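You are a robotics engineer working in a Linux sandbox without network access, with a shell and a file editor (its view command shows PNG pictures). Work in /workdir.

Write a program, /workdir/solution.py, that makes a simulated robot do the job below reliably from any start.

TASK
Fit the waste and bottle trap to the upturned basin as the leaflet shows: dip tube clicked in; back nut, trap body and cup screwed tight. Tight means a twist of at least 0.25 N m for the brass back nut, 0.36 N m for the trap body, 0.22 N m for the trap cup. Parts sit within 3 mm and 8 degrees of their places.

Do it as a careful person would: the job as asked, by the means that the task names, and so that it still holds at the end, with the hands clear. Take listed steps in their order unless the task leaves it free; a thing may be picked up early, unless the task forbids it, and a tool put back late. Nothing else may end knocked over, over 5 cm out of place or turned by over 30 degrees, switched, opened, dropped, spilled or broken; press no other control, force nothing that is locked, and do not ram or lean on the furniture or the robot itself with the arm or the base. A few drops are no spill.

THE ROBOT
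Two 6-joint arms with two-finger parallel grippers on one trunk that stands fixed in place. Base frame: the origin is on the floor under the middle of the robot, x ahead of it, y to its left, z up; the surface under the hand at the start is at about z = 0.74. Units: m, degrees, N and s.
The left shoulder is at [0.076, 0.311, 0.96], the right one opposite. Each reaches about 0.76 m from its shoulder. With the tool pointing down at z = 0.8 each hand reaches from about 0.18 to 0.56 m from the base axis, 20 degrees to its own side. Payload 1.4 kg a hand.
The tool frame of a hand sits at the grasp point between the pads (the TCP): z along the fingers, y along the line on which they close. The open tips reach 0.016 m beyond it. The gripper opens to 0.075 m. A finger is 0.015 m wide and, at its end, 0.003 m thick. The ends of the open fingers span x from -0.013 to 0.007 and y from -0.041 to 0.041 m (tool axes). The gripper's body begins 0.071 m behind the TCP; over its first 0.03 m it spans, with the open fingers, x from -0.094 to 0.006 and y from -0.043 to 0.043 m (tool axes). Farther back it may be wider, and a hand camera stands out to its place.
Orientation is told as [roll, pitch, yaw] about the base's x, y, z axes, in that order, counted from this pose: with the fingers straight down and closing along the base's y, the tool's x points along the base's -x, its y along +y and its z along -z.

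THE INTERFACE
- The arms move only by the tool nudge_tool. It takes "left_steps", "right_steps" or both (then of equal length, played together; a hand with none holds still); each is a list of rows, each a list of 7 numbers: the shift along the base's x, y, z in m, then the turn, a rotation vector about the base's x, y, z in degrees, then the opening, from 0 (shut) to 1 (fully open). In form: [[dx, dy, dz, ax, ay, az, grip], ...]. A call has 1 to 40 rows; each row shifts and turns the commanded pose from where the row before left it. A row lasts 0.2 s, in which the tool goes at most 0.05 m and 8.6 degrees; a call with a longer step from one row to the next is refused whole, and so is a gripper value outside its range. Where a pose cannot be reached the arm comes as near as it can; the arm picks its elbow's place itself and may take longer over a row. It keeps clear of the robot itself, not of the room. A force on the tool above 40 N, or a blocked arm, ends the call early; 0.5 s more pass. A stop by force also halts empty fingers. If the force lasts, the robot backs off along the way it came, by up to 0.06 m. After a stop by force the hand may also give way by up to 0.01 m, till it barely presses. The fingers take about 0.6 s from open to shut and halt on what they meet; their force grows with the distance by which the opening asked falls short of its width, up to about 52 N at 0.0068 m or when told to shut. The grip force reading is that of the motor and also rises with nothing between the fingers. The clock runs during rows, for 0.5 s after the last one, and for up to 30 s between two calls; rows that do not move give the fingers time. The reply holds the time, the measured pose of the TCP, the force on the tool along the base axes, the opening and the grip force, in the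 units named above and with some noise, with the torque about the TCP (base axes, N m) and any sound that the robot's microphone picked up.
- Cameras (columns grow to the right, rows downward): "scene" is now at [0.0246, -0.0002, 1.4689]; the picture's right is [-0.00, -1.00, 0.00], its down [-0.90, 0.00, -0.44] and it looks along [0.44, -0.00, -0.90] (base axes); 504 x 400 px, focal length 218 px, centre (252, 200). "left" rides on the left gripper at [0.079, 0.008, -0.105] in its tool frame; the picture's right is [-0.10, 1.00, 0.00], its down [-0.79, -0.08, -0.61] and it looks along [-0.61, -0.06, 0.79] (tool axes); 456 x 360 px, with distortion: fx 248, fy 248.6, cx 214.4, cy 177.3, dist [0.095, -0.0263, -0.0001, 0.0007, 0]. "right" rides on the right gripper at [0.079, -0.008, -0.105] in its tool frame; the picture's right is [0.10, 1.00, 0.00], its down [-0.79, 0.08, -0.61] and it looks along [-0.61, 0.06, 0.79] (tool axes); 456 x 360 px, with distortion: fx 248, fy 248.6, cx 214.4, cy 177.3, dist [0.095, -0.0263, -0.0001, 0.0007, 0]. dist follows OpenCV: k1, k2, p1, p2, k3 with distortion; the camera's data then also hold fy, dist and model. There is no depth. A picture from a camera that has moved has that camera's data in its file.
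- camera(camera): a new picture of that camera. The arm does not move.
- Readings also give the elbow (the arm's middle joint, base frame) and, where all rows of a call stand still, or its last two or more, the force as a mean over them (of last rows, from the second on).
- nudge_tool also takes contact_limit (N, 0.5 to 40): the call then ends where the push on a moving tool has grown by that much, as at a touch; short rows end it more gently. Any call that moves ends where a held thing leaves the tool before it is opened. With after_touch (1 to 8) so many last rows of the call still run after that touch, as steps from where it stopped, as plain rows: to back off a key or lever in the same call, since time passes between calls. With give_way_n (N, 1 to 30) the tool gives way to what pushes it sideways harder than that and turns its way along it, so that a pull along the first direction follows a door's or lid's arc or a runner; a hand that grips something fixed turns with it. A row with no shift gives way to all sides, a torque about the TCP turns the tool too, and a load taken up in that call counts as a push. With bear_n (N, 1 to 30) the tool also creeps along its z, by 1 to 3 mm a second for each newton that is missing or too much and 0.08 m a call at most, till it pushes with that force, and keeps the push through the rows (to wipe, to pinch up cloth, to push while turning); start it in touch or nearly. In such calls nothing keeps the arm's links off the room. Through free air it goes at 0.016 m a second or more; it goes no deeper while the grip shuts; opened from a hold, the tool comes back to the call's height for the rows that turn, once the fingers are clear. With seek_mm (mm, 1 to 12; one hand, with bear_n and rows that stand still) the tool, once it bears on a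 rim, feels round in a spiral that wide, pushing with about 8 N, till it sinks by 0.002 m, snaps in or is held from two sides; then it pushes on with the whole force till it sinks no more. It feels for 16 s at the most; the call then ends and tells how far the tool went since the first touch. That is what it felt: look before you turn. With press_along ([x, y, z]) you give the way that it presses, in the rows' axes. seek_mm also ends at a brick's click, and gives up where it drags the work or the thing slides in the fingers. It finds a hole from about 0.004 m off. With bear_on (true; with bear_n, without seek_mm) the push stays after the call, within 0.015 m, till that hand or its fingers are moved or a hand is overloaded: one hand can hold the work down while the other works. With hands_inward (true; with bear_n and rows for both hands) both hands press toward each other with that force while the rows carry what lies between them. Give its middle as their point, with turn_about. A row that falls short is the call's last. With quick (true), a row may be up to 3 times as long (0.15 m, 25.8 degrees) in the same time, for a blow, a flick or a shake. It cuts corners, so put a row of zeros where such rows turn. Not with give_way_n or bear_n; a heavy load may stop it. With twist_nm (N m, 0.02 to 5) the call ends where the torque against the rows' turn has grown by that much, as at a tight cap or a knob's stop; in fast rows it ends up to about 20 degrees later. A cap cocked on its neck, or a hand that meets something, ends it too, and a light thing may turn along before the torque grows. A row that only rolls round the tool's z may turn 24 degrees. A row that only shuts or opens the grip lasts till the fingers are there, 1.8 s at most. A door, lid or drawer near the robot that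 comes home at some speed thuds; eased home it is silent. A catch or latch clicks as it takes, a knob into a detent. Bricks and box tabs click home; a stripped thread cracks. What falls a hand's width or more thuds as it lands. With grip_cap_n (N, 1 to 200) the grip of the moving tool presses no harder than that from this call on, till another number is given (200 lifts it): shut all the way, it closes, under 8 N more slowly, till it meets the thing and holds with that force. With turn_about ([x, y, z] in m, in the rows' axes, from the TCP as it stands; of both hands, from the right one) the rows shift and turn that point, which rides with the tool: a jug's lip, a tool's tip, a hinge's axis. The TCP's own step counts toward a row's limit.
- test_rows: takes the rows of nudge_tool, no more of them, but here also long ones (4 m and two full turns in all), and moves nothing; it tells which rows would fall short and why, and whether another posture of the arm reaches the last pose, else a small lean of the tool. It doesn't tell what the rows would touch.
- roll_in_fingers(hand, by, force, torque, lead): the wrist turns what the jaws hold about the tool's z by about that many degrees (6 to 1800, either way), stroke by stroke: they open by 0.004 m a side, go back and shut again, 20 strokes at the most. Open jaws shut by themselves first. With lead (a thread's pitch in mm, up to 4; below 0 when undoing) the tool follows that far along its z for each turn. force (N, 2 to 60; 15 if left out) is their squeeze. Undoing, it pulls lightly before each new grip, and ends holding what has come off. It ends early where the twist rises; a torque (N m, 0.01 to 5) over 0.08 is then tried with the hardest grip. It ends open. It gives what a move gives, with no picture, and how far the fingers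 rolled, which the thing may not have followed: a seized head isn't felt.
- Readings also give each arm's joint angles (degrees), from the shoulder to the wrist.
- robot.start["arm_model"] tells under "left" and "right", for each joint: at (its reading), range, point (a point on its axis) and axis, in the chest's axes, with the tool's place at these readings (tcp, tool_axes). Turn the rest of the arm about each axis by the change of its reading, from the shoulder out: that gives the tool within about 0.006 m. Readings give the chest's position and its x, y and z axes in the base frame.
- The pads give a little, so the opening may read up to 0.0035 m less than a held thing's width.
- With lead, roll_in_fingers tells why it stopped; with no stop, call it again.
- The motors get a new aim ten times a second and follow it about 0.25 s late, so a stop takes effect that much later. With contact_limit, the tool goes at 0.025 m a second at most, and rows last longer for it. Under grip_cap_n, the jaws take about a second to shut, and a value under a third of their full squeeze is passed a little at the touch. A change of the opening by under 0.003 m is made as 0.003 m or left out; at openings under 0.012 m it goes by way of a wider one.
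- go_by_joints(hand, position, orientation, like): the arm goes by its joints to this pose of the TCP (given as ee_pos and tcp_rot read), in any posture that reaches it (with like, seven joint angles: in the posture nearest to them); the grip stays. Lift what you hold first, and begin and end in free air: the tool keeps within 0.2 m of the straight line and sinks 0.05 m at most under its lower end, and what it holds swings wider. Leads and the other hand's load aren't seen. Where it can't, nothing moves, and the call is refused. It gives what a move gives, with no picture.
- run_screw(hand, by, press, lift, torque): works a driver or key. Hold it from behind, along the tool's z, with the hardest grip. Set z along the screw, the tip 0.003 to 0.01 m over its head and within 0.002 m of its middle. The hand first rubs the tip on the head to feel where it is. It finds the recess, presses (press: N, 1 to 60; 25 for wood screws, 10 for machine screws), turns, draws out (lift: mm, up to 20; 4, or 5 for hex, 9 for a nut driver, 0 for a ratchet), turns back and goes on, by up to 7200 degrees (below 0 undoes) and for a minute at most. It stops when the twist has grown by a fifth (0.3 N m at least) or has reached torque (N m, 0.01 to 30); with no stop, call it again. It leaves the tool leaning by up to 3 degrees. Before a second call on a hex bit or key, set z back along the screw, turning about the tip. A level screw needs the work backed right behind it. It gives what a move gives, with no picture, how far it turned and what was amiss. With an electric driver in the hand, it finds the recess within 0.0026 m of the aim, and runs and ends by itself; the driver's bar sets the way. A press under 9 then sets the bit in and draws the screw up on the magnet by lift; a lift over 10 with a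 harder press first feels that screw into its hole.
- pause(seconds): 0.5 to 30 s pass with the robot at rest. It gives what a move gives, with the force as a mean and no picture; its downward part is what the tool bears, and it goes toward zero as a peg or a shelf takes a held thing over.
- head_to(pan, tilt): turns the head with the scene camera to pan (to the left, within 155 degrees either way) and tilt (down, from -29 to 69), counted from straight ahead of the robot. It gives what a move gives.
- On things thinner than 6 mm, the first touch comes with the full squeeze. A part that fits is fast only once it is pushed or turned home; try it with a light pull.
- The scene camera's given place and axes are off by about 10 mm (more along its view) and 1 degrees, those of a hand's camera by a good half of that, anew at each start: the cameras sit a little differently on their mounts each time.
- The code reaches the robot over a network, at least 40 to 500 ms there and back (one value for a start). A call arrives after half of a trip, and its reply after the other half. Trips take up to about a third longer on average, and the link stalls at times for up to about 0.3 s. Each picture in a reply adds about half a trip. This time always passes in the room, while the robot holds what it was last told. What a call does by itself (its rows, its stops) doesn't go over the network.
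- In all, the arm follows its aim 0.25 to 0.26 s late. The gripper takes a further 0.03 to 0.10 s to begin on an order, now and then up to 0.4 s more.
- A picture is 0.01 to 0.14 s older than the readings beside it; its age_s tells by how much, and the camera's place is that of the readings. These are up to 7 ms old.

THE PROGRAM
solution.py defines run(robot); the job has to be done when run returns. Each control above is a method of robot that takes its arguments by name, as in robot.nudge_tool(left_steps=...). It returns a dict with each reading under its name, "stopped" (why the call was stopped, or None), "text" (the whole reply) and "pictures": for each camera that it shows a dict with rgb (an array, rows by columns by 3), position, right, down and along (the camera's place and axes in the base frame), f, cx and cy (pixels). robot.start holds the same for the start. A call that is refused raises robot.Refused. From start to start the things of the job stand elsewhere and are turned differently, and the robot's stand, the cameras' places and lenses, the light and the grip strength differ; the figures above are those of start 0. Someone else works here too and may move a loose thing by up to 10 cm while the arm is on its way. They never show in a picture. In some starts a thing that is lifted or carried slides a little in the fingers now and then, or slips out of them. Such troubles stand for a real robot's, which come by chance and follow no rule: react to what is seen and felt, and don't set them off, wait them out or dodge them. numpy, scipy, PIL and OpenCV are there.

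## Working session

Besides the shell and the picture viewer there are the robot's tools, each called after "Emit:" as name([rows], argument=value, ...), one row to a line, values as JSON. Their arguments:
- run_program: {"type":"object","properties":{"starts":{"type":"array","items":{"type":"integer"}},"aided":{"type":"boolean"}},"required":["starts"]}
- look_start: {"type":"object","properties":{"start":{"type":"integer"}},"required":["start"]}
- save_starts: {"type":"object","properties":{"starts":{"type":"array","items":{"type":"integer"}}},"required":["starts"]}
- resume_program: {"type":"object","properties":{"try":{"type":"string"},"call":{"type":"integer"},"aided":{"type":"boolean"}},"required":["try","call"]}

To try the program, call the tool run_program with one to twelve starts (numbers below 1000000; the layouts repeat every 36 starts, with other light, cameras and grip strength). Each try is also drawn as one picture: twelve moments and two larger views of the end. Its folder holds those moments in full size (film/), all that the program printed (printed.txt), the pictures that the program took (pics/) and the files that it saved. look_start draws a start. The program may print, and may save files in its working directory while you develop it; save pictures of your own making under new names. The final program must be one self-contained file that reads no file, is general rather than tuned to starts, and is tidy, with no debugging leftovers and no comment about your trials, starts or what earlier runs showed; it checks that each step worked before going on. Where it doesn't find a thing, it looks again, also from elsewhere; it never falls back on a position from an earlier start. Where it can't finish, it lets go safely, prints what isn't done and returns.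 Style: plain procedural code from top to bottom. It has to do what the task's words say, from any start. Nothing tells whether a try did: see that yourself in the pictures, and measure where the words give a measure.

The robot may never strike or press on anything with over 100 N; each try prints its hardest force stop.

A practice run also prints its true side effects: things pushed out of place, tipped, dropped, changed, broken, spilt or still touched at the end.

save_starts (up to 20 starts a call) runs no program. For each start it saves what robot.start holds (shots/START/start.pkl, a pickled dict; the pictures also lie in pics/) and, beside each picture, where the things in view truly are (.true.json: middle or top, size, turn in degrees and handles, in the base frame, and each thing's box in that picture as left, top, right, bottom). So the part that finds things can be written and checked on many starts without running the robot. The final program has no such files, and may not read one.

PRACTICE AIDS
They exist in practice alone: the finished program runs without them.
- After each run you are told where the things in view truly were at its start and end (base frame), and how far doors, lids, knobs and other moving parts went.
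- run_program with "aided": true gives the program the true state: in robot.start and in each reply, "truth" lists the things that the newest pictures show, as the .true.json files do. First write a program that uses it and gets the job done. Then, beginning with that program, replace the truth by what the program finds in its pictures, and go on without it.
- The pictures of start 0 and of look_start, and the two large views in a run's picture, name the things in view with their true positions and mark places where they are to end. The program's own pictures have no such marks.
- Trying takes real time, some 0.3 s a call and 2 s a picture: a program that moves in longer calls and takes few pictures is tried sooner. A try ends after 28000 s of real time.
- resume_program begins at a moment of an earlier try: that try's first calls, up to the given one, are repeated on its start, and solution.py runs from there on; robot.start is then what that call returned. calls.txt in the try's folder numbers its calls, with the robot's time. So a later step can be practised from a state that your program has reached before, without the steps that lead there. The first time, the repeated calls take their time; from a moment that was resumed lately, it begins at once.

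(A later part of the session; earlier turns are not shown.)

```bash
cd /workdir; cat src/s5_grasp.py
```

```text
# ---------------------------------------------------------------- choosing a grasp

ACROSS = dict(rubber=0.059, white=0.059, red=0.04, blue=0.06, collar=0.058, nut=0.053, body=0.052, tube=0.032, cup=0.06)
SQUEEZED = dict(rubber=0.046, red=0.024, blue=0.0361)  # soft rings are held by pressing them oval
PAST_RAILS = 0.029  # fingers that reach down beside the rails shut no farther
FORCE = dict.fromkeys(ACROSS, 15) | dict(nut=20, body=30, tube=30, cup=30)
# heights over a part's foot: of the pinch, and of the fingertips with the best choice first
PINCH = dict(rubber=0.003, white=0.0015, red=0.0015, blue=0.002, collar=0.012, nut=0.0075, body=0.066, tube=0.066, cup=0.028)
TIPS = dict(rubber=(-0.005, -0.002, 0.001), white=(-0.005, -0.002, 0.0005), red=(-0.005, -0.002, 0.0005), blue=(-0.005, -0.0025),
            collar=(0.005,), nut=(0.003,), body=(0.0607,), tube=(0.058,), cup=(0.018,))
# heights of a part's foot: on its seat, and level with the top of what is fitted before it
SEAT = {'first rubber': 0.81, 'collar': 0.816, 'second rubber': 0.836, 'white': 0.8418, 'nut': 0.8445, 'red': 0.8693,
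        'body': 0.8595, 'tube': 0.876, 'blue': 0.9178, 'cup': 0.921}
TOP = dict.fromkeys(SEAT, WASTE_TOP) | dict(tube=0.93, blue=0.956, cup=0.956)
STEP = dict.fromkeys(list(SEAT)[:4], 0.856) | dict(tube=0.8875, blue=0.93)  # where the fit gets close
HEADING = 20  # degrees from the arm's bearing at which parts are set on the waste
BLADE_EDGE = np.array([(x, 0, z) for z in np.arange(16, -17, -2)
                       for x in (7, np.interp(z, [-16, -8, 0, 8, 16], [-29, -24, -19, -12, -6]))]) / 1000


def pinch_pose(name, foot, heading, tilt, tips):
    """Tool poses round an upright part, with the fingertips that far above its foot."""
    R, t = tilted(heading, tilt), np.radians(tilt) + 0 * np.asarray(heading)
    x = 0.0055 * np.sin(t)
    z = (0.0165 * np.cos(t) + 0.0068 * abs(np.sin(t)) - PINCH[name] + tips - x * np.sin(t)) / np.cos(t)
    return foot + UP * PINCH[name] - apply(R, np.stack([x, 0 * x, z], -1)), R


def upright_grasps(name, c, A):
    """Tool poses, the width they close on, their style, their cost, and the part's pose as it goes with them."""
    headings = np.arange(30, 360, 60) if name == 'nut' else np.arange(0, 360, 10)
    heading, tilt, choice, short = combine(headings, [*range(-40, 51, 5), 53, 56], range(len(TIPS[name])), (0, 0.006))
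    p, R = pinch_pose(name, -short[:, None] * yawed(heading)[..., 0], heading, tilt, np.take(TIPS[name], choice.astype(int)))
    turned = A @ yawed(heading * (not SYMMETRY[name]))
    return (c + p @ A.T, A @ R, np.full(len(p), ACROSS[name]), tilt + 1000 * choice, 4 * choice + 1500 * short,
            np.tile(c, (len(p), 1)), turned)


def end_grasps(c, A, end, inward, across, length):
    """Like upright_grasps, for one end of a part on its side: the fingers lean toward the part and roll round it."""
    lean, roll, flip = combine([0, 15, 30, 40, 50, 58], range(-48, 49, 12), (0, 1))
    inward = unit(at_height(inward, 0))
    R = tilted(yaw_of(inward) + 180 * flip, lean * (1 - 2 * flip))
    edge = BLADE_EDGE @ np.swapaxes(R, 1, 2)
    rise = -0.008 - edge[..., 2].min(1)
    reach = np.where(edge[..., 2] + rise[:, None] < 0.014, edge @ inward, -1).max(1)
    rolled = turn(np.radians(roll)[:, None] * inward)
    p = end + apply(rolled, rise[:, None] * UP + (length - reach)[:, None] * inward)
    return (p, rolled @ R, np.full(len(p), across), lean + 100 * flip + 1e6 * (end @ [1, 2, 0]), (roll / 15) ** 2 + abs(lean - 40) / 20 + flip / 10,
            np.tile(c, (len(p), 1)), np.tile(A, (len(p), 1, 1)))


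def part_ends(name, c, A):
    """The ends by which a part on its side can be taken; the first one lets it be stood up."""
    axis, top = A[:, 2], c + A[:, 2] * HEIGHT[name]
    if name == 'body':
        return [(c, A, top, -axis, 0.052, 0.0105), (c, A, c, axis, 0.054, 0.017),
                (c, A, c + A @ [0.058, 0, 0.039] + UP * 0.002, -A[:, 0], 0.035, 0.02)]
    other_way = [(top, A * [-1, 1, -1], c, axis, ACROSS[name], 0.028)] if name == 'tube' else []
    return [(c, A, top, -axis, ACROSS[name], 0.028), *other_way]


def lying_grasps(name, c, A):
    return [np.concatenate(v) for v in zip(*[end_grasps(*end) for end in part_ends(name, c, A)])]


def opening_for(across):
    return min(OPEN, across + 0.017)


def posture_cost(hand, p, R, rises=(0, 0.045)):
    """Grows near the joints' limits, and as the arm is stretched: it then has little reach left, and feels forces badly."""
    free = np.min([ease(hand, p + UP * rise, R) for rise in rises], 0)
    elbow = np.degrees(np.min([solve(hand, p + UP * rise, R)[..., 2] for rise in rises], 0))
    return np.where(free > 1, 0.5 * (10 - free).clip(0) + ((55 - elbow).clip(0) / 6) ** 2, np.inf)


def room_cost(hand, key, p, R, across):
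    """What it costs in lack of room to have the open and the shut fingers at these poses."""
    qs, cost = solve(hand, p, R), np.zeros(len(p))
    for size in np.unique(across):
        these = across == size
        near, ground = room(hand, qs[these], hand_points(opening_for(size)))
        shut = hand_points(max(SQUEEZED.get(kind(key), size - 0.002), PAST_RAILS + 0.002))
        ground = np.minimum(ground, gap_to_ground(in_room(shut[shut[:, 3] == 0], p[these], R[these])).min(1))
        arm = np.min(np.add(room(hand, qs[these], shut[shut[:, 3] > 0], [key]), [[0], [0.012]]), 0)
        cost[these] = 2000 * (0.005 - near).clip(0) + 8000 * (-0.004 - near).clip(0) + 3000 * (0.002 - ground).clip(0) + 500 * (0.024 - arm).clip(0)
    return cost


def grasps(hand, key):
    """The best grasp of each style by which a hand can take a part where it is."""
    name, (c, A) = kind(key), S['things'][key]
    options = (lying_grasps if is_lying(name, A) else upright_grasps)(name, c, A)
    cost = options[4] + posture_cost(hand, *options[:2])
    p, R, across, style, _, c, A, cost = [v[np.isfinite(cost)] for v in (*options, cost)]
    if not len(p):
        return []
    cost += room_cost(hand, key, p, R, across) + 0.01 * abs(wrap(heading_of(R) - bearing(hand, p)))
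    eye = p + R @ S['mount'][hand][0] + UP * 0.045
    cost += 8 * (gap_to_plate(eye[:, None] + (c - eye)[:, None] * np.linspace(0, 0.6, 13)[:, None]).min(1) < 0.008)
    for failed in S['failed']:
        cost += 6 * (np.einsum('nij,ij->n', R, failed) > 2.9)
    best = [np.flatnonzero(style == s)[cost[style == s].argmin()] for s in np.unique(style)]
    return [dict(hand=hand, cost=cost[i], across=across[i], part=(c[i], A[i]), hold=((c[i] - p[i]) @ R[i], R[i].T @ A[i]))
            for i in best]


def tool_at(hold, c, A):
    """The tool pose at which a part that is held like this has the pose (c, A)."""
    R = A @ hold[1].T
    return c - R @ hold[0], R


def tool_over(hold, foot, heading):
    """The tool pose with this heading at which the held part stands upright at foot."""
    up = hold[1][:, 2]
    R = tilted(heading, np.degrees(np.arctan2(-up[0], -up[2])))
    R = turn(np.cross(R @ up, UP)) @ R
    return foot - R @ hold[0], R


def fitting_cost(hand, key, hold):
    """How awkward it is to set a part on the waste when it is held like this."""
    axis = S['things']['waste'][0]
    p, R = tool_over(hold, at_height(axis, SEAT[key]), bearing(hand, axis) + HEADING + np.array([10, 0, -20]))
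    tilt = np.degrees(np.arctan2(-hold[1][0, 2], -hold[1][2, 2]))
    return 2 * posture_cost(hand, p, R, (0, TOP[key] + 0.04 - SEAT[key])).max() + ((tilt - 15) / 10) ** 2


def best_tilts(key):
    """For each hand, the cost and the tilt of the grasp that would suit the waste best."""
    name, best = kind(key), {}
    for hand in SIDE:
        holds = [(tilt, *pinch_pose(name, np.zeros(3), 0, tilt, TIPS[name][0])) for tilt in range(0, 56, 5)]
        best[hand] = min((fitting_cost(hand, key, (-p @ R, R.T)), tilt) for tilt, p, R in holds)
    return best


def free_spots(key):
    """Places where a part can be put down, and how much each lacks in room."""
    X = GRID[::5, ::5].reshape(-1, 3)
    c, A = S['board']
    gap = np.min([gap_to_things(X + UP * 0.005, [key]), on_grid(S['edge'], X) + 0.015,
                  np.linalg.norm((abs((X - c) @ A)[:, :2] - BOARD).clip(0), axis=1)], 0)
    wanted = 0.095 if kind(key) in ('body', 'collar', 'tube') else 0.075
    return X[gap > wanted - 0.035], 250 * (wanted - gap[gap > wanted - 0.035]).clip(0)


def spread(spots, cost, count):
    """The cheapest spots that are not too near each other, with their costs."""
    cost, chosen = cost.copy(), []
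    while np.isfinite(cost).any() and len(chosen) < count:
        chosen.append((spots[cost.argmin()], cost.min()))
        cost[apart(spots, chosen[-1][0]) < 0.05] = np.inf
    return chosen


def destinations(key):
    """Poses on the table from which a part would be easy to go on with, and their costs."""
    name, (c, A), (spots, cost) = kind(key), S['things'][key], free_spots(key)
    cost, Y = cost + 4 * apart(spots, c), yawed(np.arange(0, 360, 15))
    onward = np.min([awkward + posture_cost(hand, *pinch_pose(name, spots, bearing(hand, spots), tilt, TIPS[name][-1]))
                     + 20 * abs(apart(spots, SHOULDER[hand]) - 0.33 - 0.003 * tilt)
                     for hand, (awkward, tilt) in best_tilts(key).items()], 0)
    drop = UP * max(0, 0.001 - TIPS[name][0])
    poses = [(spot + drop, A1, total) for spot, total in spread(spots, cost + onward.clip(0, 60), 40) for A1 in Y]
    if name in DROOP:
        c0, A0 = lying_at(name, np.zeros(3), 0)
        p0, R0, _, _, usual, _, _ = end_grasps(*part_ends(name, c0, A0)[0])
        p0, R0 = p0[usual.argmin()], R0[usual.argmin()]
        reach = np.min([abs(apart(spots, shoulder) - 0.45) for shoulder in SHOULDER.values()], 0)
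        for spot, total in spread(spots, cost + 40 * reach, 20):
            spot = at_height(spot, 0)
            onward = np.min([posture_cost(hand, spot + Y @ p0, Y @ R0) + abs(wrap(heading_of(Y @ R0) - bearing(hand, spot))) / 10
                             for hand in SIDE], 0)
            poses += zip(spot + Y @ c0, Y @ A0, total + onward + 25)
    return [np.array(v) for v in zip(*poses)]


def plan_shift(key, options):
    """The best of these grasps for moving a part to a better place, with that place: (cost, grasp, c, A)."""
    poses, moves = destinations(key), []
    for grasp in sorted(options, key=lambda g: g['cost'])[:50] if poses else ():
        hand, (c, A, cost) = grasp['hand'], poses
        if moves and grasp['cost'] + cost.min() > min(move[0] for move in moves):
            break
        p, R = tool_at(grasp['hold'], c, A)
        cost = cost + posture_cost(hand, p, R) + 100 * (R[:, 2, 2] + 0.5).clip(0) + 0.01 * abs(wrap(heading_of(R) - bearing(hand, p)))
        best = np.argsort(cost)[:40]
        best = best[np.isfinite(cost[best])]
        if len(best):
            parked = S['things'].pop(key)
            total = grasp['cost'] + cost[best] + room_cost(hand, key, p[best], R[best], np.full(len(best), grasp['across']))
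            S['things'][key] = parked
            moves.append((total.min(), grasp, c[best[total.argmin()]], A[best[total.argmin()]]))
    return min(moves, key=lambda move: move[0], default=(np.inf, None, None, None))


def plan_move(key, shunned):
    """How to take a part, and where to put it down first if it can't go straight to the waste. shunned: extra cost by hand."""
    options = [dict(grasp, cost=grasp['cost'] + shunned[hand]) for hand in SIDE for grasp in grasps(hand, key)]
    lying = is_lying(kind(key), S['things'][key][1])
    direct = [(g['cost'] + fitting_cost(g['hand'], key, g['hold']), g) for g in options if not lying]
    cost, grasp = min(direct, key=lambda d: d[0], default=(np.inf, None))
    place = None
    if cost > 15 and not (kind(key) in ('rubber', 'blue') and apart(S['things'][key][0], on_axis(0)) < 0.02):
        shifted = plan_shift(key, options)
        if shifted[0] + 15 < cost:
            cost, grasp, *place = shifted
    if cost > 150:
        return None, None
    R = tool_at(grasp['hold'], *grasp['part'])[1]  # dev
    say(' plan', key, grasp['hand'], 'cost %.0f/%.0f tilt %.0f hd %.0f' % (cost, grasp['cost'], lean_of(R[:, 2]) * np.sign(-R[2, 0]), wrap(heading_of(R) - bearing(grasp['hand'], grasp['part'][0]))), *(['->', mm(place[0][:2]), 'lying' if is_lying(kind(key), place[1]) else 'up'] if place else []))  # dev
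    return grasp, place
```

```bash
cd /workdir; sed -n 75,335p src/s1_arm.py
```

```text
ROLL_TO_TCP = np.array([0.044, 0.0, 0.1663])
Q_LOW = np.radians([-148, -88, 24, -88, 2, -118])
Q_HIGH = np.radians([173, 118, 175, 88, 178, 118])
# usual size of an arm's errors: joint zeros, tool offset, sag, and the pixels by which glare narrows the waste's bore
ERROR_SCALE = np.r_[np.radians([0.7, 2.5, 2.5, 3, 1.5, 2]), [0.001] * 3, np.radians([1.5, 1, 1]), 0.25]


def tilted(heading, tilt):
    """Tool axes with the closing line level and the fingers leaning toward the heading."""
    return yawed(heading) @ turn(np.radians(np.asarray(tilt, float))[..., None] * [0, -1, 0]) @ DOWN_POSE


def heading_of(R):
    return wrap(yaw_of(R[..., 1]) - 90)


def bearing(hand, p):
    return yaw_of(p - SHOULDER[hand])


def arm_points(hand, q):
    """Elbow, wrist and the centre of the hand's joints. Joints: swing, shoulder, elbow, pitch, lean, roll."""
    swing, shoulder, elbow, wrist = np.moveaxis(q, -1, 0)[:4]
    fore, pitch = shoulder + elbow - np.pi / 2 - FORE_BEND, shoulder + elbow + wrist - np.pi
    out = 0.02 + np.cumsum([UPPER * np.sin(shoulder), FORE * np.cos(fore), -WRIST * np.sin(pitch)], 0)
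    z = np.cumsum([UPPER * np.cos(shoulder), -FORE * np.sin(fore), -WRIST * np.cos(pitch)], 0)
    return SHOULDER[hand] + np.stack([out * np.cos(swing), out * np.sin(swing), z], -1)


def forward(hand, q):
    angles = np.stack([q[..., 0], q[..., 1:4].sum(-1) - np.pi, np.pi / 2 - q[..., 4]], -1)
    R = Rotation.from_euler('ZYX', angles.reshape(-1, 3)).as_matrix().reshape(angles.shape + (3,))
    R = R @ yawed(-np.degrees(q[..., 5])) @ DOWN_POSE
    return arm_points(hand, q)[2] + R @ ROLL_TO_TCP, R


def inverse(hand, p, R):
    centre = p - R @ ROLL_TO_TCP - SHOULDER[hand]
    swing = yaw_of(centre)
    M = yawed(-swing) @ R @ DOWN_POSE
    pitch = np.arctan2(M[..., 0, 2], M[..., 2, 2])
    pitch = np.where(pitch > 2, pitch - 2 * np.pi, pitch)
    out = np.hypot(centre[..., 0], centre[..., 1]) - 0.02 + WRIST * np.sin(pitch)
    z = centre[..., 2] + WRIST * np.cos(pitch)
    bend = np.arccos(np.clip((out ** 2 + z ** 2 - UPPER ** 2 - FORE ** 2) / (2 * UPPER * FORE), -1, 1))
    shoulder = np.arctan2(out, z) - np.arctan2(FORE * np.sin(bend), UPPER + FORE * np.cos(bend))
    elbow = bend + FORE_BEND
    lean = np.pi / 2 + np.arcsin(np.clip(M[..., 1, 2], -1, 1))
    roll = -np.arctan2(M[..., 1, 0], M[..., 1, 1])
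    return np.stack([np.radians(swing), shoulder, elbow, pitch + np.pi - shoulder - elbow, lean, roll], -1)


def margin(q):
    return np.degrees(np.minimum(q - Q_LOW, Q_HIGH - q).min(-1))


def joint_error(q, errors):
    """What the joints truly differ from their readings: zero offsets and sag under the arm's weight."""
    d = np.zeros_like(q) + errors[:6]
    d[..., 1] += errors[9] * np.sin(q[..., 1])
    d[..., 2] += errors[10] * np.sin(q[..., 1] + q[..., 2] - FORE_BEND)
    d[..., 3] += errors[11] * np.sin(q[..., 1:4].sum(-1)) * np.sin(q[..., 4])
    return d


def true_pose(hand, q, errors=None):
    errors = S['errors'][hand] if errors is None else errors
    p, R = forward(hand, q + joint_error(q, errors))
    return p + R @ errors[6:9], R


def solve(hand, p, R):
    """Joint readings at which the tool truly has this pose."""
    errors = S['errors'][hand]
    q = inverse(hand, p - R @ errors[6:9], R)
    return q - joint_error(q - joint_error(q, errors), errors)


def read_pose(hand, reply=None):
    reply = reply or S['reply']
    R = Rotation.from_euler('xyz', reply[hand + '_tcp_rot'], degrees=True).as_matrix() @ DOWN_POSE
    return np.array(reply[hand + '_ee_pos'], float), R


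def joints(hand):
    return inverse(hand, *read_pose(hand))


def pose(hand):
    return true_pose(hand, joints(hand))


def width(hand):
    return S['reply'][hand + '_grip_width']


def twist(hand):
    """Torque that resists a clockwise turn about the vertical through the tool."""
    return S['reply'][hand + '_wrist_torque'][2]


# ---------------------------------------------------------------- moving

SAG = np.radians([0, -0.21, -0.17, 0, 0, 0])
FRICTION = np.radians([0.42, -0.08, 0.99, 0.86, 0.81, 0.69])
FRICTION_PER_METRE = np.radians([0, 3.66, 0, 0, 0, 0])
STIFFNESS = np.array([80, 80, 80, 10, 10, 10])  # N m per radian
LEAST_MOVE = np.radians([1.0, -1.2, 1.5, -1.5, 1.5, 1.5])


def anchor(hand):
    """After a stop the commanded pose is only roughly known: set it to the measured one."""
    reply = S['reply']
    try:
        DEV['calls'] += 1  # dev
        S['reply'] = S['robot'].go_by_joints(hand=hand, position=reply[hand + '_ee_pos'], orientation=reply[hand + '_tcp_rot'],
                                             like=reply[hand + '_joint angles'])
    except S['robot'].Refused:
        say('   anchor refused')  # dev
        return
    S['sent'][hand] = read_pose(hand, reply)
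    say('   anchor', mm(read_pose(hand)[0] - S['sent'][hand][0]), S['reply']['stopped']) if S['reply']['stopped'] or np.linalg.norm(read_pose(hand)[0] - S['sent'][hand][0]) > 0.003 else None  # dev
    S['adrift'].discard(hand)


def send(hand, aims, rest=3, **options):
    """Play joint aims as rows of the tool, in whole tenths of a mm. False if the arm was stopped or fell short."""
    if hand in S['adrift'] and len(aims):
        anchor(hand)
    rows = []
    for aim in aims:
        (p0, R0), (p, R) = S['sent'][hand], forward(hand, aim)
        shift, rotation = p - p0, np.degrees(turn_of(R @ R0.T))
        n = int(max(np.linalg.norm(shift) / 0.049, np.linalg.norm(rotation) / 8.5)) + 1
        shift, rotation = np.round(shift / n, 4), np.round(rotation / n, 2)
        rows += [[*shift.tolist(), *rotation.tolist(), S['grip'][hand]]] * n
        S['sent'][hand] = p0 + n * shift, turn(np.radians(n * rotation)) @ R0
    rows += [[0, 0, 0, 0, 0, 0, S['grip'][hand]]] * rest
    S['heard'] = ''
    for first in range(0, len(rows), 40):
        reply = S['reply'] = S['robot'].nudge_tool(**{hand + '_steps': rows[first:first + 40]}, **options)
        note(reply)  # dev
        S['heard'] += reply['text']
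        if reply['stopped'] or 'as far as the arm can' in reply['text']:
            S['sent'][hand], S['lead'][hand] = read_pose(hand), np.zeros(6)
            S['adrift'].add(hand)
            if hand in S['held'] and 'left the tool' in reply['text']:
                check_held(hand)
            return False
    return True


def follow(hand, qs, bias=0.0, **options):
    """Go through joint postures, leading each joint by as much as friction makes it trail."""
    last, lead, aims = joints(hand), S['lead'][hand], []
    for q, extra in zip(qs, bias + 0 * qs):
        step = np.where(abs(q - last) > np.radians(0.04), q - last, 0)
        friction = FRICTION + FRICTION_PER_METRE * apart(arm_points(hand, q)[2], SHOULDER[hand])
        lead = np.where(step != 0, SAG + np.sign(step) * friction, lead)
        last = last + step
        aims.append(q + lead + extra)
    S['lead'][hand] = lead
    return send(hand, aims, **options)


def go(hand, p, R, step=0.01, **options):
    """Go in a straight line."""
    p0, R0 = pose(hand)
    v = turn_of(R @ R0.T)
    n = int(max(np.linalg.norm(p - p0) / step, np.degrees(np.linalg.norm(v)) / 6)) + 1
    u = np.arange(1, n + 1)[:, None] / n
    qs = solve(hand, p0 + u * (p - p0), turn(u * v) @ R0)
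    return follow(hand, qs.clip(Q_LOW + 0.03, Q_HIGH - 0.03), **options)


def lift(hand, height):
    p, R = pose(hand)
    return go(hand, p + UP * height, R)


def helix(p, R, axis, degrees, rises):
    """A pose turned about a vertical axis and raised."""
    Y = yawed(degrees)
    return axis + apply(Y, p - axis) + np.asarray(rises)[..., None] * UP, Y @ R


def stroke(hand, p, R, axis, straight=0.0, bias=0.0, size=1.0):
    """Rise and come down to a pose with a slight turn about a vertical axis, the last stretch straight.

    Every joint then ends a move of its own, so none sticks. Gives by how much the joints missed the pose.
    """
    rises = np.linspace(straight + 0.03 * size, 0, int(straight / 0.005) + 11)
    share = (rises - straight).clip(0) / (0.03 * size)
    for twirl in (15, 7, -7, 0):
        qs = solve(hand, *helix(p, R, axis, share * twirl * size, rises))
        if margin(qs).min() > 2:
            break
    span = qs[0] - solve(hand, p + UP * straight, R)
    way = np.sign(np.where(abs(span) > np.radians(0.3) * size, span, LEAST_MOVE))
    qs += share[:, None] * (way * np.maximum(abs(span), abs(LEAST_MOVE) * max(size, 0.5)) - span)
    p0, R0 = pose(hand)
    up = qs[rises > min(p0[2] - p[2] + 0.004, rises[0] - 0.001)][::3][::-1]
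    if apart(p0, p) > 0.012 and p0[2] < p[2] + rises[0]:
        up = solve(hand, at_height(p0, p[2] + rises[0]), R0)[None]
    follow(hand, np.vstack([up, qs[:1], qs]).clip(Q_LOW + 0.03, Q_HIGH - 0.03), bias)
    dump('strokes', (hand, qs[-1], qs[-1] - joints(hand), bias + 0 * span, span, straight, twirl, p - pose(hand)[0]))  # dev
    return qs[-1] - joints(hand)


def come_to(hand, p, R, axis, straight, bias, tolerance, size=1.0):
    """Stroke down to a pose till the hand is there, ready to go on along that axis. bias: how a like stroke missed.

    Gives how far off the hand has ended.
    """
    needs, blocked = [bias], 0
    for tries in range(8):
        bias = np.mean(needs, 0).clip(-0.025, 0.025)
        needs.append(bias + stroke(hand, p, R, axis, straight, bias, size))
        off = (pose(hand)[0] + pose(hand)[1] @ (R.T @ (axis - p)) - axis) * [1, 1, 0.6]
        say('    off', mm(off)) if np.linalg.norm(off) > tolerance and DEV.get('offs') else None  # dev
        blocked = blocked + 1 if off[2] > 0.004 else 0
        if np.linalg.norm(off) < tolerance + 0.00015 * tries or S['reply']['stopped'] or blocked == 3:
            break
    say('    OFF', mm(off), np.degrees(bias).round(1)) if np.linalg.norm(off) > tolerance + 0.00015 * tries else None  # dev
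    S['line'] = dict(p=p, R=R, axis=axis, bias=np.mean(needs, 0).clip(-0.025, 0.025))
    return np.linalg.norm(off)


def spiral(hand, degrees, depth, force=0.0, **options):
    """Go on clockwise about the axis and down it, leading the joints for a push straight down."""
    line, n = S['line'], int(max(abs(degrees) / 3.2, abs(depth) / 0.003, force / 3)) + 1
    u = np.arange(1, n + 1) / n
    p, R = helix(line['p'], line['R'], line['axis'], -degrees * u, -depth * u)
    qs = solve(hand, p, R).clip(Q_LOW + 0.02, Q_HIGH - 0.02)
    rise = (forward(hand, qs[:, None] + 1e-5 * np.eye(6))[0] - forward(hand, qs)[0][:, None])[..., 2] / 1e-5
    push = line.get('force', 0) + u * (force - line.get('force', 0))
    done = follow(hand, qs, line['bias'] - push[:, None] * rise / STIFFNESS, **options)
    line.update(zip('pR', (p[-1], R[-1]) if done else pose(hand)), force=force * done)
    S['touched'] += 1
    return done


def held_up_by(hand):
    """How far the hand is above where it was told to be."""
    return pose(hand)[0][2] - S['line']['p'][2]


def set_grip(hand, opening, force=200, rows=4):
    S['grip'][hand] = float(np.clip(opening / OPEN, 0, 1))
    send(hand, [], rest=rows, grip_cap_n=force)
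    return width(hand)


def squeeze(hand, opening, force):
    """Close on something soft, and wait till the fingers have come to rest."""
    before = set_grip(hand, opening, force, 6)
    for _ in range(4):
        if before - set_grip(hand, opening, force, 2) < 0.0004:
            break
        before = width(hand)
    return width(hand)
```

```bash
cd /workdir; cat src/s7_fit.py src/s9_run.py
```

```text
# ---------------------------------------------------------------- fitting

THREAD_START = dict(nut=0.8545, body=0.8685, cup=0.93)
PITCH = 0.0024
TIGHT = dict(nut=0.25, body=0.36, cup=0.22)
TWIST_AIM = dict(nut=0.5, body=0.6, cup=0.42)


def sight_stack(view, span):
    """Find the waste's axis again: by its bore, or by the last part that is screwed to it."""
    key = next((key for key in ('body', 'nut') if key in S['fitted']), None)
    if not key:
        return sight_waste(view, span)
    (c, A), close, middle = S['things'][key], span < CLOSE, HEIGHT[key] * 0.8
    poses = [(c, A @ yawed(yaw)) for yaw in ((0,) if span < 0.05 else (0, -20, 20))]
    others = [(SHAPE[kind(k)], *S['things'][k]) for k in ['waste', *S['fitted']] if k not in (key, 'tube')]
    fit = locate(view, key, poses, span, (0.015, [1.5, 1.5, 5], 0.0007 if close else 0.006), others,
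                 SHAPE['trap' if 'tube' in S['fitted'] else key])
    found = fit['match'] > 0.35 and fit['seen'] > 30
    if found:
        trust = 0 if close else (fit['match'] + 0.3) * min(1, fit['seen'] / 80)
        note_axis(view, fit['c'] + fit['A'][:, 2] * middle, SEAT[key] + middle, trust, fit['A'][:, 2])
        S['things'][key] = S['things'][key][0], yawed(yaw_of(fit['A'][:, 0]))
    say('  stack', view['n'], '%.2f %d' % (fit['match'], fit['seen']), mm(S['things'][key][0] - c), 'raw', mm(fit['c'] - c), 'lean %.1f' % lean_of(fit['A'][:, 2]))  # dev
    return found


def find_stack_again(hand):
    say(' find stack again')  # dev
    for reach, side in ((0.26, 0), (0.26, 50), (0.3, -50)):
        view = look_at(hand, S['things']['waste'][0], reach, side, 30)
        if view and sight_stack(without_load(view), 0.12):
            return
    raise RuntimeError('the waste was not found again')


def without_load(view):
    if view['hand'] not in S['held']:
        return view
    _, c, A = S['held'][view['hand']]
    covered = shadow(view, held_shape(view['hand']), view['p'] + view['R'] @ c, view['R'] @ A)
    return dict(view, free=view['free'] * (1 - cv2.dilate(covered, np.ones((5, 5)))))


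def viewpoint(hand, heading):
    """A pose close over the stack from which the camera sees its top past the held part."""
    key, c, A = S['held'][hand]
    shifts = np.stack(combine(np.arange(-0.07, 0.021, 0.01), np.arange(-0.06, 0.061, 0.015), np.arange(0.024, 0.07, 0.01)), 1)
    p, R = tool_over((c, A), on_axis(TOP[key]) + shifts @ yawed(heading).T, heading)
    R, spokes = np.tile(R, (len(p), 1, 1)), yawed(np.arange(0, 360, 30))[..., 0]
    rims = [(0.029, 0.93), (0.029, 0.9)] if 'body' in S['fitted'] else [(0.017, WASTE_TOP)]
    target = (np.vstack([on_axis(z) + r * spokes for r, z in rims]) - p[:, None]) @ R[0]
    eye, axes = S['mount'][hand]
    sight_lines = eye + (target - eye)[..., None, :] * np.linspace(0.3, 0.98, 50)[:, None]
    hidden = distance(held_shape(hand), c, A, sight_lines).min(-1) < 0.002
    v = (target - eye) @ axes.T
    hidden |= (v[..., 1] / v[..., 2] < -0.62) | (abs(target[..., 1]) > width(hand) / 2) & (v[..., 1] / v[..., 2] > -0.15)
    slant = lean_of(unit(target.mean(1) - eye) @ R[0].T)
    cost = 20 * hidden.mean(1) + 30 * np.linalg.norm(shifts, axis=1) + 0.15 * (slant - 52).clip(0)
    best = (cost + posture_cost(hand, p, R, (0,))).argmin()
    say('    viewpoint', mm(shifts[best]), 'hidden %.2f slant %.0f' % (hidden[best].mean(), slant[best])) if key in ('body', 'tube', 'blue', 'cup') else None  # dev
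    return p[best], R[best]


def insist_on_grasp(hand):
    if not sits_firmly(hand):
        raise RuntimeError(f'the {S["held"][hand][0]} has slid in the fingers')


def aim(hand):
    """Hold the part over the stack and see both in one picture. Gives the heading at which to set it on."""
    for _ in range(5):
        before = S['things']['waste'][0]
        heading = bearing(hand, before) + HEADING
        move_to(hand, *viewpoint(hand, heading))
        view = look(hand)
        tipped = check_held(hand, view)
        insist_on_grasp(hand)
        if not sight_stack(without_load(view), 0.025):
            find_stack_again(hand)
        elif apart(before, S['things']['waste'][0]) < 0.008 and tipped < 8:
            return heading
    raise RuntimeError('the waste does not stay where it is seen')


def tips_below(hand):
    """How far the fingertips reach below the foot of the part they hold."""
    tips = in_room(finger_points(width(hand)), *pose(hand))[:, 2].min()
    return max(0, held_pose(hand)[0][2] - tips)


def over_axis(hand, heading, height, inward=0.0):
    """The tool pose and the point at which the held part's foot is on the axis at this height.

    After a miss it is a little nearer or farther: that is what a picture tells least well.
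    """
    inward += (0, -0.002, 0.002, 0, -0.0035, 0.0035)[S['misses'] % 6]
    foot = on_axis(height) - inward * yawed(heading)[:, 0]
    return *tool_over(S['held'][hand][1:], foot, heading), foot


def look_closely(hand):
    """With the part right over the stack, one picture tells best how the two stand to each other."""
    view = look(hand)
    say('    truly', true_rel(kind(S['held'][hand][0]), held_pose(hand)[0][2])) if DEV['truth'] else None  # dev
    check_held(hand, view)
    sight_stack(without_load(view), 0.007)


def line_up(hand, heading, height, straight=0.0, inward=0.0):
    p, R, foot = over_axis(hand, heading, height, inward)
    come_to(hand, p, R, foot, straight, 0.6 * stroke(hand, p + UP * 0.009, R, foot, max(0, straight - 0.009)), 0.0025)
    for _ in range(2):
        look_closely(hand)
        insist_on_grasp(hand)
        p, R, foot = over_axis(hand, heading, height, inward)
        off = np.linalg.norm(held_pose(hand)[0] - foot)
        come_to(hand, p, R, foot, straight, S['line']['bias'], 0.0008)
        if off < 0.004:
            break
    spy(hand, 'lined')  # dev


def missed(how):
    S['misses'] += 1
    raise RuntimeError(how)


def lower(hand, depth, degrees=10):
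    """Carry the held part down the axis; where it does not go, take it back up."""
    spiral(hand, degrees, depth)
    say('    lowered, held up %.1f w %.1f' % (held_up_by(hand) * 1e3, width(hand) * 1e3)) if held_up_by(hand) > 0.002 else None  # dev
    if held_up_by(hand) > 0.0035:
        missed(f'the {S["held"][hand][0]} does not go down')


def round_out(hand, depth):
    """Lower a ring that is pressed oval, gently, till what it goes over has made it round."""
    steps = int(depth / 0.005) + 1
    for _ in range(steps):
        spiral(hand, 2, depth / steps)
        if held_up_by(hand) > 0.0035:
            say('    lowered, held up %.1f w %.1f' % (held_up_by(hand) * 1e3, width(hand) * 1e3))  # dev
            break
    if width(hand) < 0.054:
        missed(f'the {S["held"][hand][0]} did not go over')


def passes_step(hand, key):
    """Carry a part down past the step in the stack. Where it does not go, it is taken back up to where it was."""
    lowest = max(STEP[key] - 0.01, SEAT[key] - 0.001 + tips_below(hand))
    depth = held_pose(hand)[0][2] - held_up_by(hand) - on_axis(min(lowest, STEP[key] - 0.007))[2]
    spiral(hand, 12, depth)
    spy(hand, 'step %.1f tips %.1f' % (held_up_by(hand) * 1e3, tips_below(hand) * 1e3))  # dev
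    tipped, (c, A) = check_held(hand), held_pose(hand)
    if c[2] < on_axis((lowest + STEP[key]) / 2)[2] and max(tipped, lean_of(A[:, 2])) < 10:
        return True
    spiral(hand, -12, -depth)
    return False


def ease_over(hand, key):
    """Work a part past the step with short strokes: taken off the stack, a soft ring would fall out of the fingers."""
    heading = bearing(hand, on_axis(0)) + HEADING
    for _ in range(12):
        look_closely(hand)
        insist_on_grasp(hand)
        height = STEP[key] + np.clip(tips_below(hand) + 0.001, 0.005, 0.008)
        if lean_of(held_pose(hand)[1][:, 2]) > 8:
            go(hand, *over_axis(hand, heading, height)[:2], step=0.0015)
        come_to(hand, *over_axis(hand, heading, height, 0.001 * (key == 'blue')), 0, S['line']['bias'], 0.0008, 0.2)
        spy(hand, 'lined')  # dev
        if passes_step(hand, key):
            return
        S['misses'] += 1
    raise RuntimeError(f'the {key} does not go down')


def slide_on(hand, key):
    """Washers, the collar and the blue ring are carried all the way down: dropped, they would jam."""
    name, fresh = kind(key), not is_threaded(hand)
    if fresh:
        heading, under = aim(hand), tips_below(hand)
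        line_up(hand, heading, TOP[key] + under + 0.004)
        (round_out if name in SQUEEZED else lower)(hand, under + (0.018 if name == 'blue' else 0.013))
    if name == 'blue':
        set_grip(hand, SQUEEZED[name], 45)
    past = name != 'blue' and fresh and passes_step(hand, key)
    for tries_left in (2, 1, 0):
        if not past:
            ease_over(hand, key)
        rest = max(0, held_pose(hand)[0][2] - tips_below(hand) - on_axis(SEAT[key] + 0.001)[2])
        spiral(hand, 10, rest)
        say('    down')  # dev
        check_held(hand)
        c, A = held_pose(hand)
        past = c[2] < on_axis(SEAT[key] + 0.011)[2] and lean_of(A[:, 2]) < 7
        if past or not tries_left:
            return let_go(hand, 0.07)
        say('    jammed', mm(c - on_axis(SEAT[key])), '%.1f' % lean_of(A[:, 2]), true_rel(name, c[2]))  # dev
        spiral(hand, -10, -rest - 0.005)


def lay_red(hand):
    """The red washer is laid on the waste's top, then pushed to the middle with the fingers."""
    heading = aim(hand)
    _, c, A = S['held'][hand]
    tilt = np.degrees(np.arctan2(-A[0, 2], -A[2, 2]))
    line_up(hand, heading, WASTE_TOP + tips_below(hand) + 0.004)
    spiral(hand, 0, 0.0035)
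    let_go(hand, 0.01)
    centre_red(hand, tilt)


def centre_red(hand, tilt):
    S['grip'][hand], foot = 1.0, on_axis(SEAT['red'])
    spy(hand, 'red', 'red')  # dev
    for side in (1, -1):
        headings = bearing(hand, foot) + side * np.arange(45, 0, -5)
        p, R = pinch_pose('red', foot, headings, tilt, -0.007)
        best = (posture_cost(hand, p, R, (0, 0.03)).clip(0, 99) + np.arange(len(p)) / 2).argmin()
        go(hand, p[best] + UP * 0.03, R[best])
        come_to(hand, p[best], R[best], foot, 0.01, 0.6 * stroke(hand, p[best] + UP * 0.014, R[best], foot), 0.0015)
        set_grip(hand, 0, 6, 12)
        say('    pinched %.1f' % (width(hand) * 1e3))  # dev
        set_grip(hand, OPEN)
        lift(hand, 0.03)


def click_tube(hand):
    line_up(hand, aim(hand), TOP['tube'] + 0.005)
    lower(hand, TOP['tube'] - STEP['tube'])
    if not passes_step(hand, 'tube'):
        ease_over(hand, 'tube')
    for force in (14, 20, 26, 32):
        spiral(hand, 0, 0.001, force)
        say('    push', force, S['reply'][hand + '_contact_force'], '%.1f' % (held_up_by(hand) * 1e3), mm(held_pose(hand)[0] - on_axis(SEAT['tube'])))  # dev
        if 'snap' in S['heard'] or 'click' in S['heard']:
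            spiral(hand, 0, -0.002)
            return let_go(hand, 0.05)
    spiral(hand, 0, -0.002)
    missed('the tube did not click in')


def is_fast(hand):
    """Whether a held part stays down under a light pull. If so, the hand is let down again."""
    key, down, pull = S['held'][hand][0], pose(hand)[0][2], 0.011 + max(0, held_up_by(hand))
    spiral(hand, 0, -pull)
    rise, tipped = pose(hand)[0][2] - down, check_held(hand)
    say('    pulled up %.1f of %.1f' % (rise * 1e3, pull * 1e3), S['reply'][hand + '_contact_force'])  # dev
    if rise > (0.006 if key == 'nut' else 0.0034) or tipped > 7:
        return False
    spiral(hand, 0, pull - 0.002)
    return True


def leave_on_thread(hand, foot):
    key, S['foot'] = S['held'][hand][0], foot
    let_go(hand, 0.04)
    S['things'][key] = on_axis(foot), yawed(yaw_of(S['things'][key][1][:, 0]))


def start_thread(hand, key):
    """Set a threaded part on its thread and turn it, pressing, till a light pull does not lift it."""
    heading = aim(hand)
    height = WASTE_TOP + 0.003 if key != 'cup' else THREAD_START[key] + 0.004
    line_up(hand, heading, height, 0.01 * (key == 'cup'), -0.001 * (key == 'body'))
    spiral(hand, 12, height - THREAD_START[key] + 0.001, 2)
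    line, turns = S['line'], np.arange(5, 66, 5)
    free = np.min([ease(hand, *helix(line['p'], line['R'], line['axis'], -turns, rise)) for rise in (0, 0.04)], 0) > 5
    degrees = 5 * max(3, np.cumprod(free).sum())
    spiral(hand, 0.4 * degrees, 0.0002, 5)
    drawn = at_height(held_pose(hand)[0] - line['axis'], 0).clip(-0.003, 0.003)  # the lead-in draws the part to the middle
    line.update(p=line['p'] + drawn, axis=line['axis'] + drawn)
    say('    drawn', mm(drawn), 'hu %.1f deg %d' % (held_up_by(hand) * 1e3, degrees))  # dev
    spiral(hand, 0.6 * degrees, 0.0003, 5)
    if not is_fast(hand):
        spiral(hand, 0, 0.004)
        spiral(hand, -degrees - 20, -0.004)
        missed(f'the {key} did not catch its thread')
    leave_on_thread(hand, THREAD_START[key] - 0.0005)


def screwing_posture(key):
    """The hand and tilt that give long strokes round the axis, with the first and the last heading."""
    foot, found = on_axis(SEAT[key]), []
    for hand in SIDE:
        headings = bearing(hand, foot) + np.arange(85, -86, -5)
        for tilt in range(5, 56, 5):
            p, R = pinch_pose(key, foot, headings, tilt, TIPS[key][0])
            good = np.min([ease(hand, p + UP * rise, R) for rise in (0, 0.045)], 0) > 5
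            good &= room(hand, solve(hand, p, R), hand_points(OPEN), [key, 'waste', *S['fitted']])[0] > 0.012
            first, last = 17 - np.cumprod(good[17::-1]).sum() + 1, 17 + np.cumprod(good[17:]).sum() - 1
            span = headings[first] - headings[last]
            if span >= 75:
                cost = (150 - min(span, 150)) / 12 + ((tilt - 15) / 10) ** 2 + 2 * (hand not in S['out'])
                degrees = (120 if span >= 135 else 60) if key == 'nut' else min(120, span - 20)
                end = (headings[first] + headings[last] - degrees) / 2 + min(5, (span - degrees) / 2 - 2)
                found.append((cost, hand, tilt, end + degrees, end))
    if not found:
        raise RuntimeError(f'no hand can turn the {key}')
    say(' screwing', key, '%.1f %s tilt %d from %d to %d' % min(found))  # dev
    return min(found)[1:]


def sight_screwed(view, key, close):
    """Follow a part that is on its thread: where its axis is, and how it is turned."""
    c, A = S['things'][key]
    poses = [(on_axis(S['foot']), A @ yawed(yaw)) for yaw in ((0, -15, 15) if SYMMETRY[key] else (0,))]
    fit = locate(view, key, poses, 0.012 if close else 0.025, (0.006, [1, 1, 6], 0.001 if close else 0.005), stack())
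    say('    sight', view['n'], '%.2f' % fit['match'], mm(fit['c'] - c), 'z %.1f' % (S['foot'] * 1e3), true_rel(key, c[2])) if DEV.get('offs') or fit['match'] < 0.45 or np.linalg.norm(fit['c'] - c) > 0.0025 else None  # dev
    if fit['match'] > 0.3:
        middle = middle_of(key, fit['c'], fit['A'])
        note_axis(view, middle, S['foot'] + HEIGHT[key] / 2, 0 if close else fit['match'] + 0.3)
        S['things'][key] = on_axis(S['foot']), yawed(yaw_of(fit['A'][:, 0]))
    return fit['match'] > 0.3


def regrasp(hand, key, tilt, heading, bias):
    """Come down round a part on the axis and shut the fingers on it; higher, if they meet its wider foot."""
    for tries in range(5):
        c = S['things'][key][0]
        p, R = pinch_pose(key, c, heading, tilt, TIPS[key][0] + 0.001 + S['higher'])
        come_to(hand, p, R, c, HEIGHT[key] - TIPS[key][0], bias, 0.0018)
        bias = S['line']['bias']
        if not sight_screwed(look(hand), key, True):
            lift(hand, 0.05)
            find_stack_again(hand)
            S['things'][key] = on_axis(S['foot']), S['things'][key][1]
            if tries:
                break
        elif np.linalg.norm((S['things'][key][0] - c) * [1, 1, 1.5]) < 0.003:
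            S['line'].update(axis=S['things'][key][0], p=p + S['things'][key][0] - c)
            if close_on(hand, key, ACROSS[key]):
                return bias
            S['higher'] = min(S['higher'] + 0.001, 0.003)
    raise RuntimeError(f'the fingers keep missing the {key}')


def tighten(hand, key, free):
    """Inch on while the twist rises. free is what it reads on the running thread."""
    set_grip(hand, 0, 45)
    twists = []
    for step in range(12):
        spiral(hand, 2.5, 0)
        twists.append(twist(hand) - free)
        if twists[-1] > TWIST_AIM[key] or step >= 5 and twists[-1] < 0.15:
            break
    say('    twist', 'free %.2f' % free, *['%.2f' % t for t in twists])  # dev
    return twists[-1] > 1.4 * TIGHT[key]


def turn_on(hand, key, last, free, press):
    """Turn a held part as far as that heading, in stages so that the basin is not dragged round. True once it is tight."""
    while (left := wrap(heading_of(S['line']['R']) - last)) > 3:
        degrees = left / np.ceil(left / 21)
        through = spiral(hand, degrees, PITCH * degrees / 360, press, twist_nm=0.3, rest=0)
        usual = np.median(free[-12:]) if len(free) > 2 else 0.12
        if through and twist(hand) < usual + 0.15:
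            free.append(twist(hand))
        elif tighten(hand, key, usual):
            return True
        elif not through:
            break
    return False


def screw(key):
    hand, tilt, first, last = screwing_posture(key)
    S['grip'][hand], bias, free, turned = opening_for(ACROSS[key]) / OPEN, None, [], 0
    while turned < 6 * 360:
        c, A = S['things'][key]
        heading = first - ((first + 10 - yaw_of(A[:, 0]) - 30) % 60 - 10) * (key == 'nut')
        p, R = pinch_pose(key, c, heading, tilt, TIPS[key][0])
        if bias is None:
            move_to(hand, p + UP * 0.04, R)
            sight_screwed(look(hand), key, False)
            p, R = pinch_pose(key, S['things'][key][0], heading, tilt, TIPS[key][0])
            bias = 0.6 * stroke(hand, p + UP * 0.015, R, c)
        else:
            back = np.linspace(0, 1, 16)[1:]
            follow(hand, solve(hand, *helix(*pose(hand), c, back * (heading - heading_of(pose(hand)[1])), (back * 0.08).clip(0, 0.02))), rest=0)
        bias = regrasp(hand, key, tilt, heading, bias)
        c, A = held_pose(hand)
        began = heading_of(pose(hand)[1])
        tight = turn_on(hand, key, last, free, 3 * (turned == 0))
        degrees = wrap(began - heading_of(pose(hand)[1]))
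        turned += max(degrees, 20)
        let_go(hand, 0)
        S['foot'] = max(SEAT[key], S['foot'] - PITCH * degrees / 360)
        S['things'][key] = on_axis(S['foot']), yawed(yaw_of(A[:, 0]) - degrees)
        if tight:
            say('  tight after %d z %.1f' % (turned, c[2] * 1e3), 'free', np.percentile(free or [0], [5, 50, 95]).round(2), 'higher', S['higher'])  # dev
            return lift(hand, 0.05)
    S['foot'] = None
    doubt(key)
    raise RuntimeError(f'the {key} does not come tight')


def sits_at(key, level):
    """Look whether a part sits straight on the axis with its foot at this height."""
    name = kind(key)
    for hand, side in zip(sorted(S['out']) * 3, (50, -45, 0)):
        view = look_at(hand, on_axis(level + HEIGHT[name]), 0.15, side, 50)
        if not view:
            continue
        view, poses = without_load(view), [(on_axis(level), yawed(yaw)) for yaw in range(0, SYMMETRY[name] or 1, 15)]
        fit = locate(view, name, poses, 0.012, (0.008, 5, 0.006), stack(key))
        covered = cv2.dilate(shadow(view, SHAPE[name], fit['c'], fit['A']), np.ones((3, 3))) * (name in ('body', 'tube'))
        c = fit['c']
        if key != 'cup' and sight_stack(dict(view, free=view['free'] * (1 - covered)), 0.015):
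            c = placed(view)['p'] + placed(view)['R'] @ view['R'].T @ (c - view['p'])
        off = c - on_axis(level)
        good = fit['match'] > 0.3 and colour_fits(view, name, fit) and abs(off[2]) < 0.004 and lean_of(fit['A'][:, 2]) < 8
        say(' seated', key, view['n'], good, '%.2f' % fit['match'], mm(off), 'lean %.1f' % lean_of(fit['A'][:, 2]), true_rel(name, level), fit.get('dbg2') if not good else '')  # dev
        if good:
            S['things'][key] = on_axis(level), yawed(yaw_of(fit['A'][:, 0]))
            return True
    return False
# ---------------------------------------------------------------- the job

LIES_UNDER = dict(body='red', cup='blue')  # a ring that a miss with the next part may knock off its seat


def begin(robot):
    S.clear()
    S.update({'robot': robot, 'reply': robot.start, 'out': set(SIDE), 'adrift': set(), 'sent': {}, 'lead': {}, 'grip': {}, 'mount': {},
              'told mount': {}, 'errors': {hand: 0 * ERROR_SCALE for hand in SIDE}, 'head shift': np.zeros(3),
              'sightings': [], 'visit': 0, 'touched': 0, 'surveyed': False, 'things': {}, 'held': {}, 'fitted': [],
              'foot': None, 'trail': {key: [] for key in SEAT}, 'mirages': [], 'board': (UP * 0.5, np.eye(3)),
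              'clutter': [(np.zeros(GRID.shape[:2]), WASTE_TOP)]})
    for hand in SIDE:
        view, (p, R) = make_view(robot.start['pictures'][hand]), read_pose(hand)
        S['sent'][hand], S['lead'][hand], S['grip'][hand] = (p, R), np.zeros(6), 1.0
        S['told mount'][hand] = (view['eye'] - p) @ R, view['axes'] @ R
        S['mount'][hand] = find_mount(hand, [view])


def stand_back(key):
    """Get the hands off the work. A part that is not on its thread stays in the fingers."""
    for hand in sorted(S['out']):
        if hand not in S['held']:
            set_grip(hand, max(0.068, width(hand)))
        elif S['foot']:
            let_go(hand, 0)
        X = in_room(load_points(hand), *pose(hand))
        top = np.where(apart(X, on_axis(0)) < 0.06, TOP[key] + HEIGHT[kind(key)] * (hand not in S['held']), TABLE + 0.03)
        lift(hand, max(0.005, (top + 0.02 - X[:, 2]).max()))


def set_on(hand, key):
    if key in THREAD_START:
        start_thread(hand, key)
    elif key == 'red':
        lay_red(hand)
    elif key == 'tube':
        click_tube(hand)
    else:
        slide_on(hand, key)


def try_part(key, attempt):
    """One attempt at a part, from wherever the last one left it. True once it is seen in its place."""
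    if attempt:
        stand_back(key)
    if attempt and S['foot'] and not sits_at(key, S['foot']):
        S['foot'] = None
        S['trail'][key].append(S['things'].pop(key)[0])
    knocked = attempt and key in LIES_UNDER and not S['foot'] and not sits_at(LIES_UNDER[key], SEAT[LIES_UNDER[key]])
    for hand in list(S['held']):
        check_held(hand)
        if knocked or not sits_firmly(hand) or attempt % 4 == 0:
            set_aside(hand)
    if knocked:
        refit(LIES_UNDER[key])
    dropped_on = attempt and not S['held'] and key not in S['things'] and apart(S['trail'][key][-1], on_axis(0)) < 0.03
    if dropped_on and key in THREAD_START and sits_at(key, THREAD_START[key]):
        S['foot'] = THREAD_START[key]
    elif dropped_on and key not in ('tube', *THREAD_START) and sits_at(key, SEAT[key]):
        return True
    if not S['foot']:
        set_on(next(iter(S['held']), None) or take(key), key)
    if key in THREAD_START:
        screw(key)
    if sits_at(key, SEAT[key]):
        return True
    S['things'].pop(key, None)
    S['foot'] = None
    S['trail'][key].append(on_axis(SEAT[key]))
    return False


def refit(key):
    S['trail'][key] = [S['things'].pop(key)[0]]
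    S['fitted'].remove(key)
    fit_part(key, 1)


def fit_part(key, first=0):
    S.update(misses=0, failed=[], higher=0.0, mirages=[])
    for attempt in range(first, 12):
        attempt += DEV.pop('attempt', 0)  # dev
        try:
            if try_part(key, attempt):
                S['fitted'].append(key)
                S['foot'] = None
                return
        except (RuntimeError, ValueError, LookupError, S['robot'].Refused) as trouble:
            say(' TROUBLE', trouble if type(trouble) is RuntimeError else 'BUG ' + where(trouble))  # dev
            checkpoint('retry ' + key)  # dev
            dev_stop() if attempt + 1 >= DEV.get('most', 99) else None  # dev
            if str(trouble).endswith(('was not found', 'could not be fitted')):
                raise
    raise RuntimeError(f'the {key} could not be fitted')


def clear_hands(key):
    """Let go of whatever is still held, and take the arms away."""
    for step in (lambda: stand_back(key), lambda: [set_aside(hand) for hand in list(S['held'])]):
        try:
            step()
        except RuntimeError as trouble:
            print(f'While letting go: {trouble}.')
    for hand in sorted(S['out']):
        park(hand)


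def run(robot):
    begin(robot)
    try:
        survey()
        for key in SEAT:
            fit_part(key)
        print('All parts are fitted; the nut, the trap body and the cup are tight.')
    except (RuntimeError, robot.Refused) as trouble:
        left = [key for key in SEAT if key not in S['fitted']]
        print(f'Stopped: {trouble}. Not fitted: {", ".join(left)}.')
        clear_hands(left[0])
    for hand in sorted(S['out']):
        park(hand)
```

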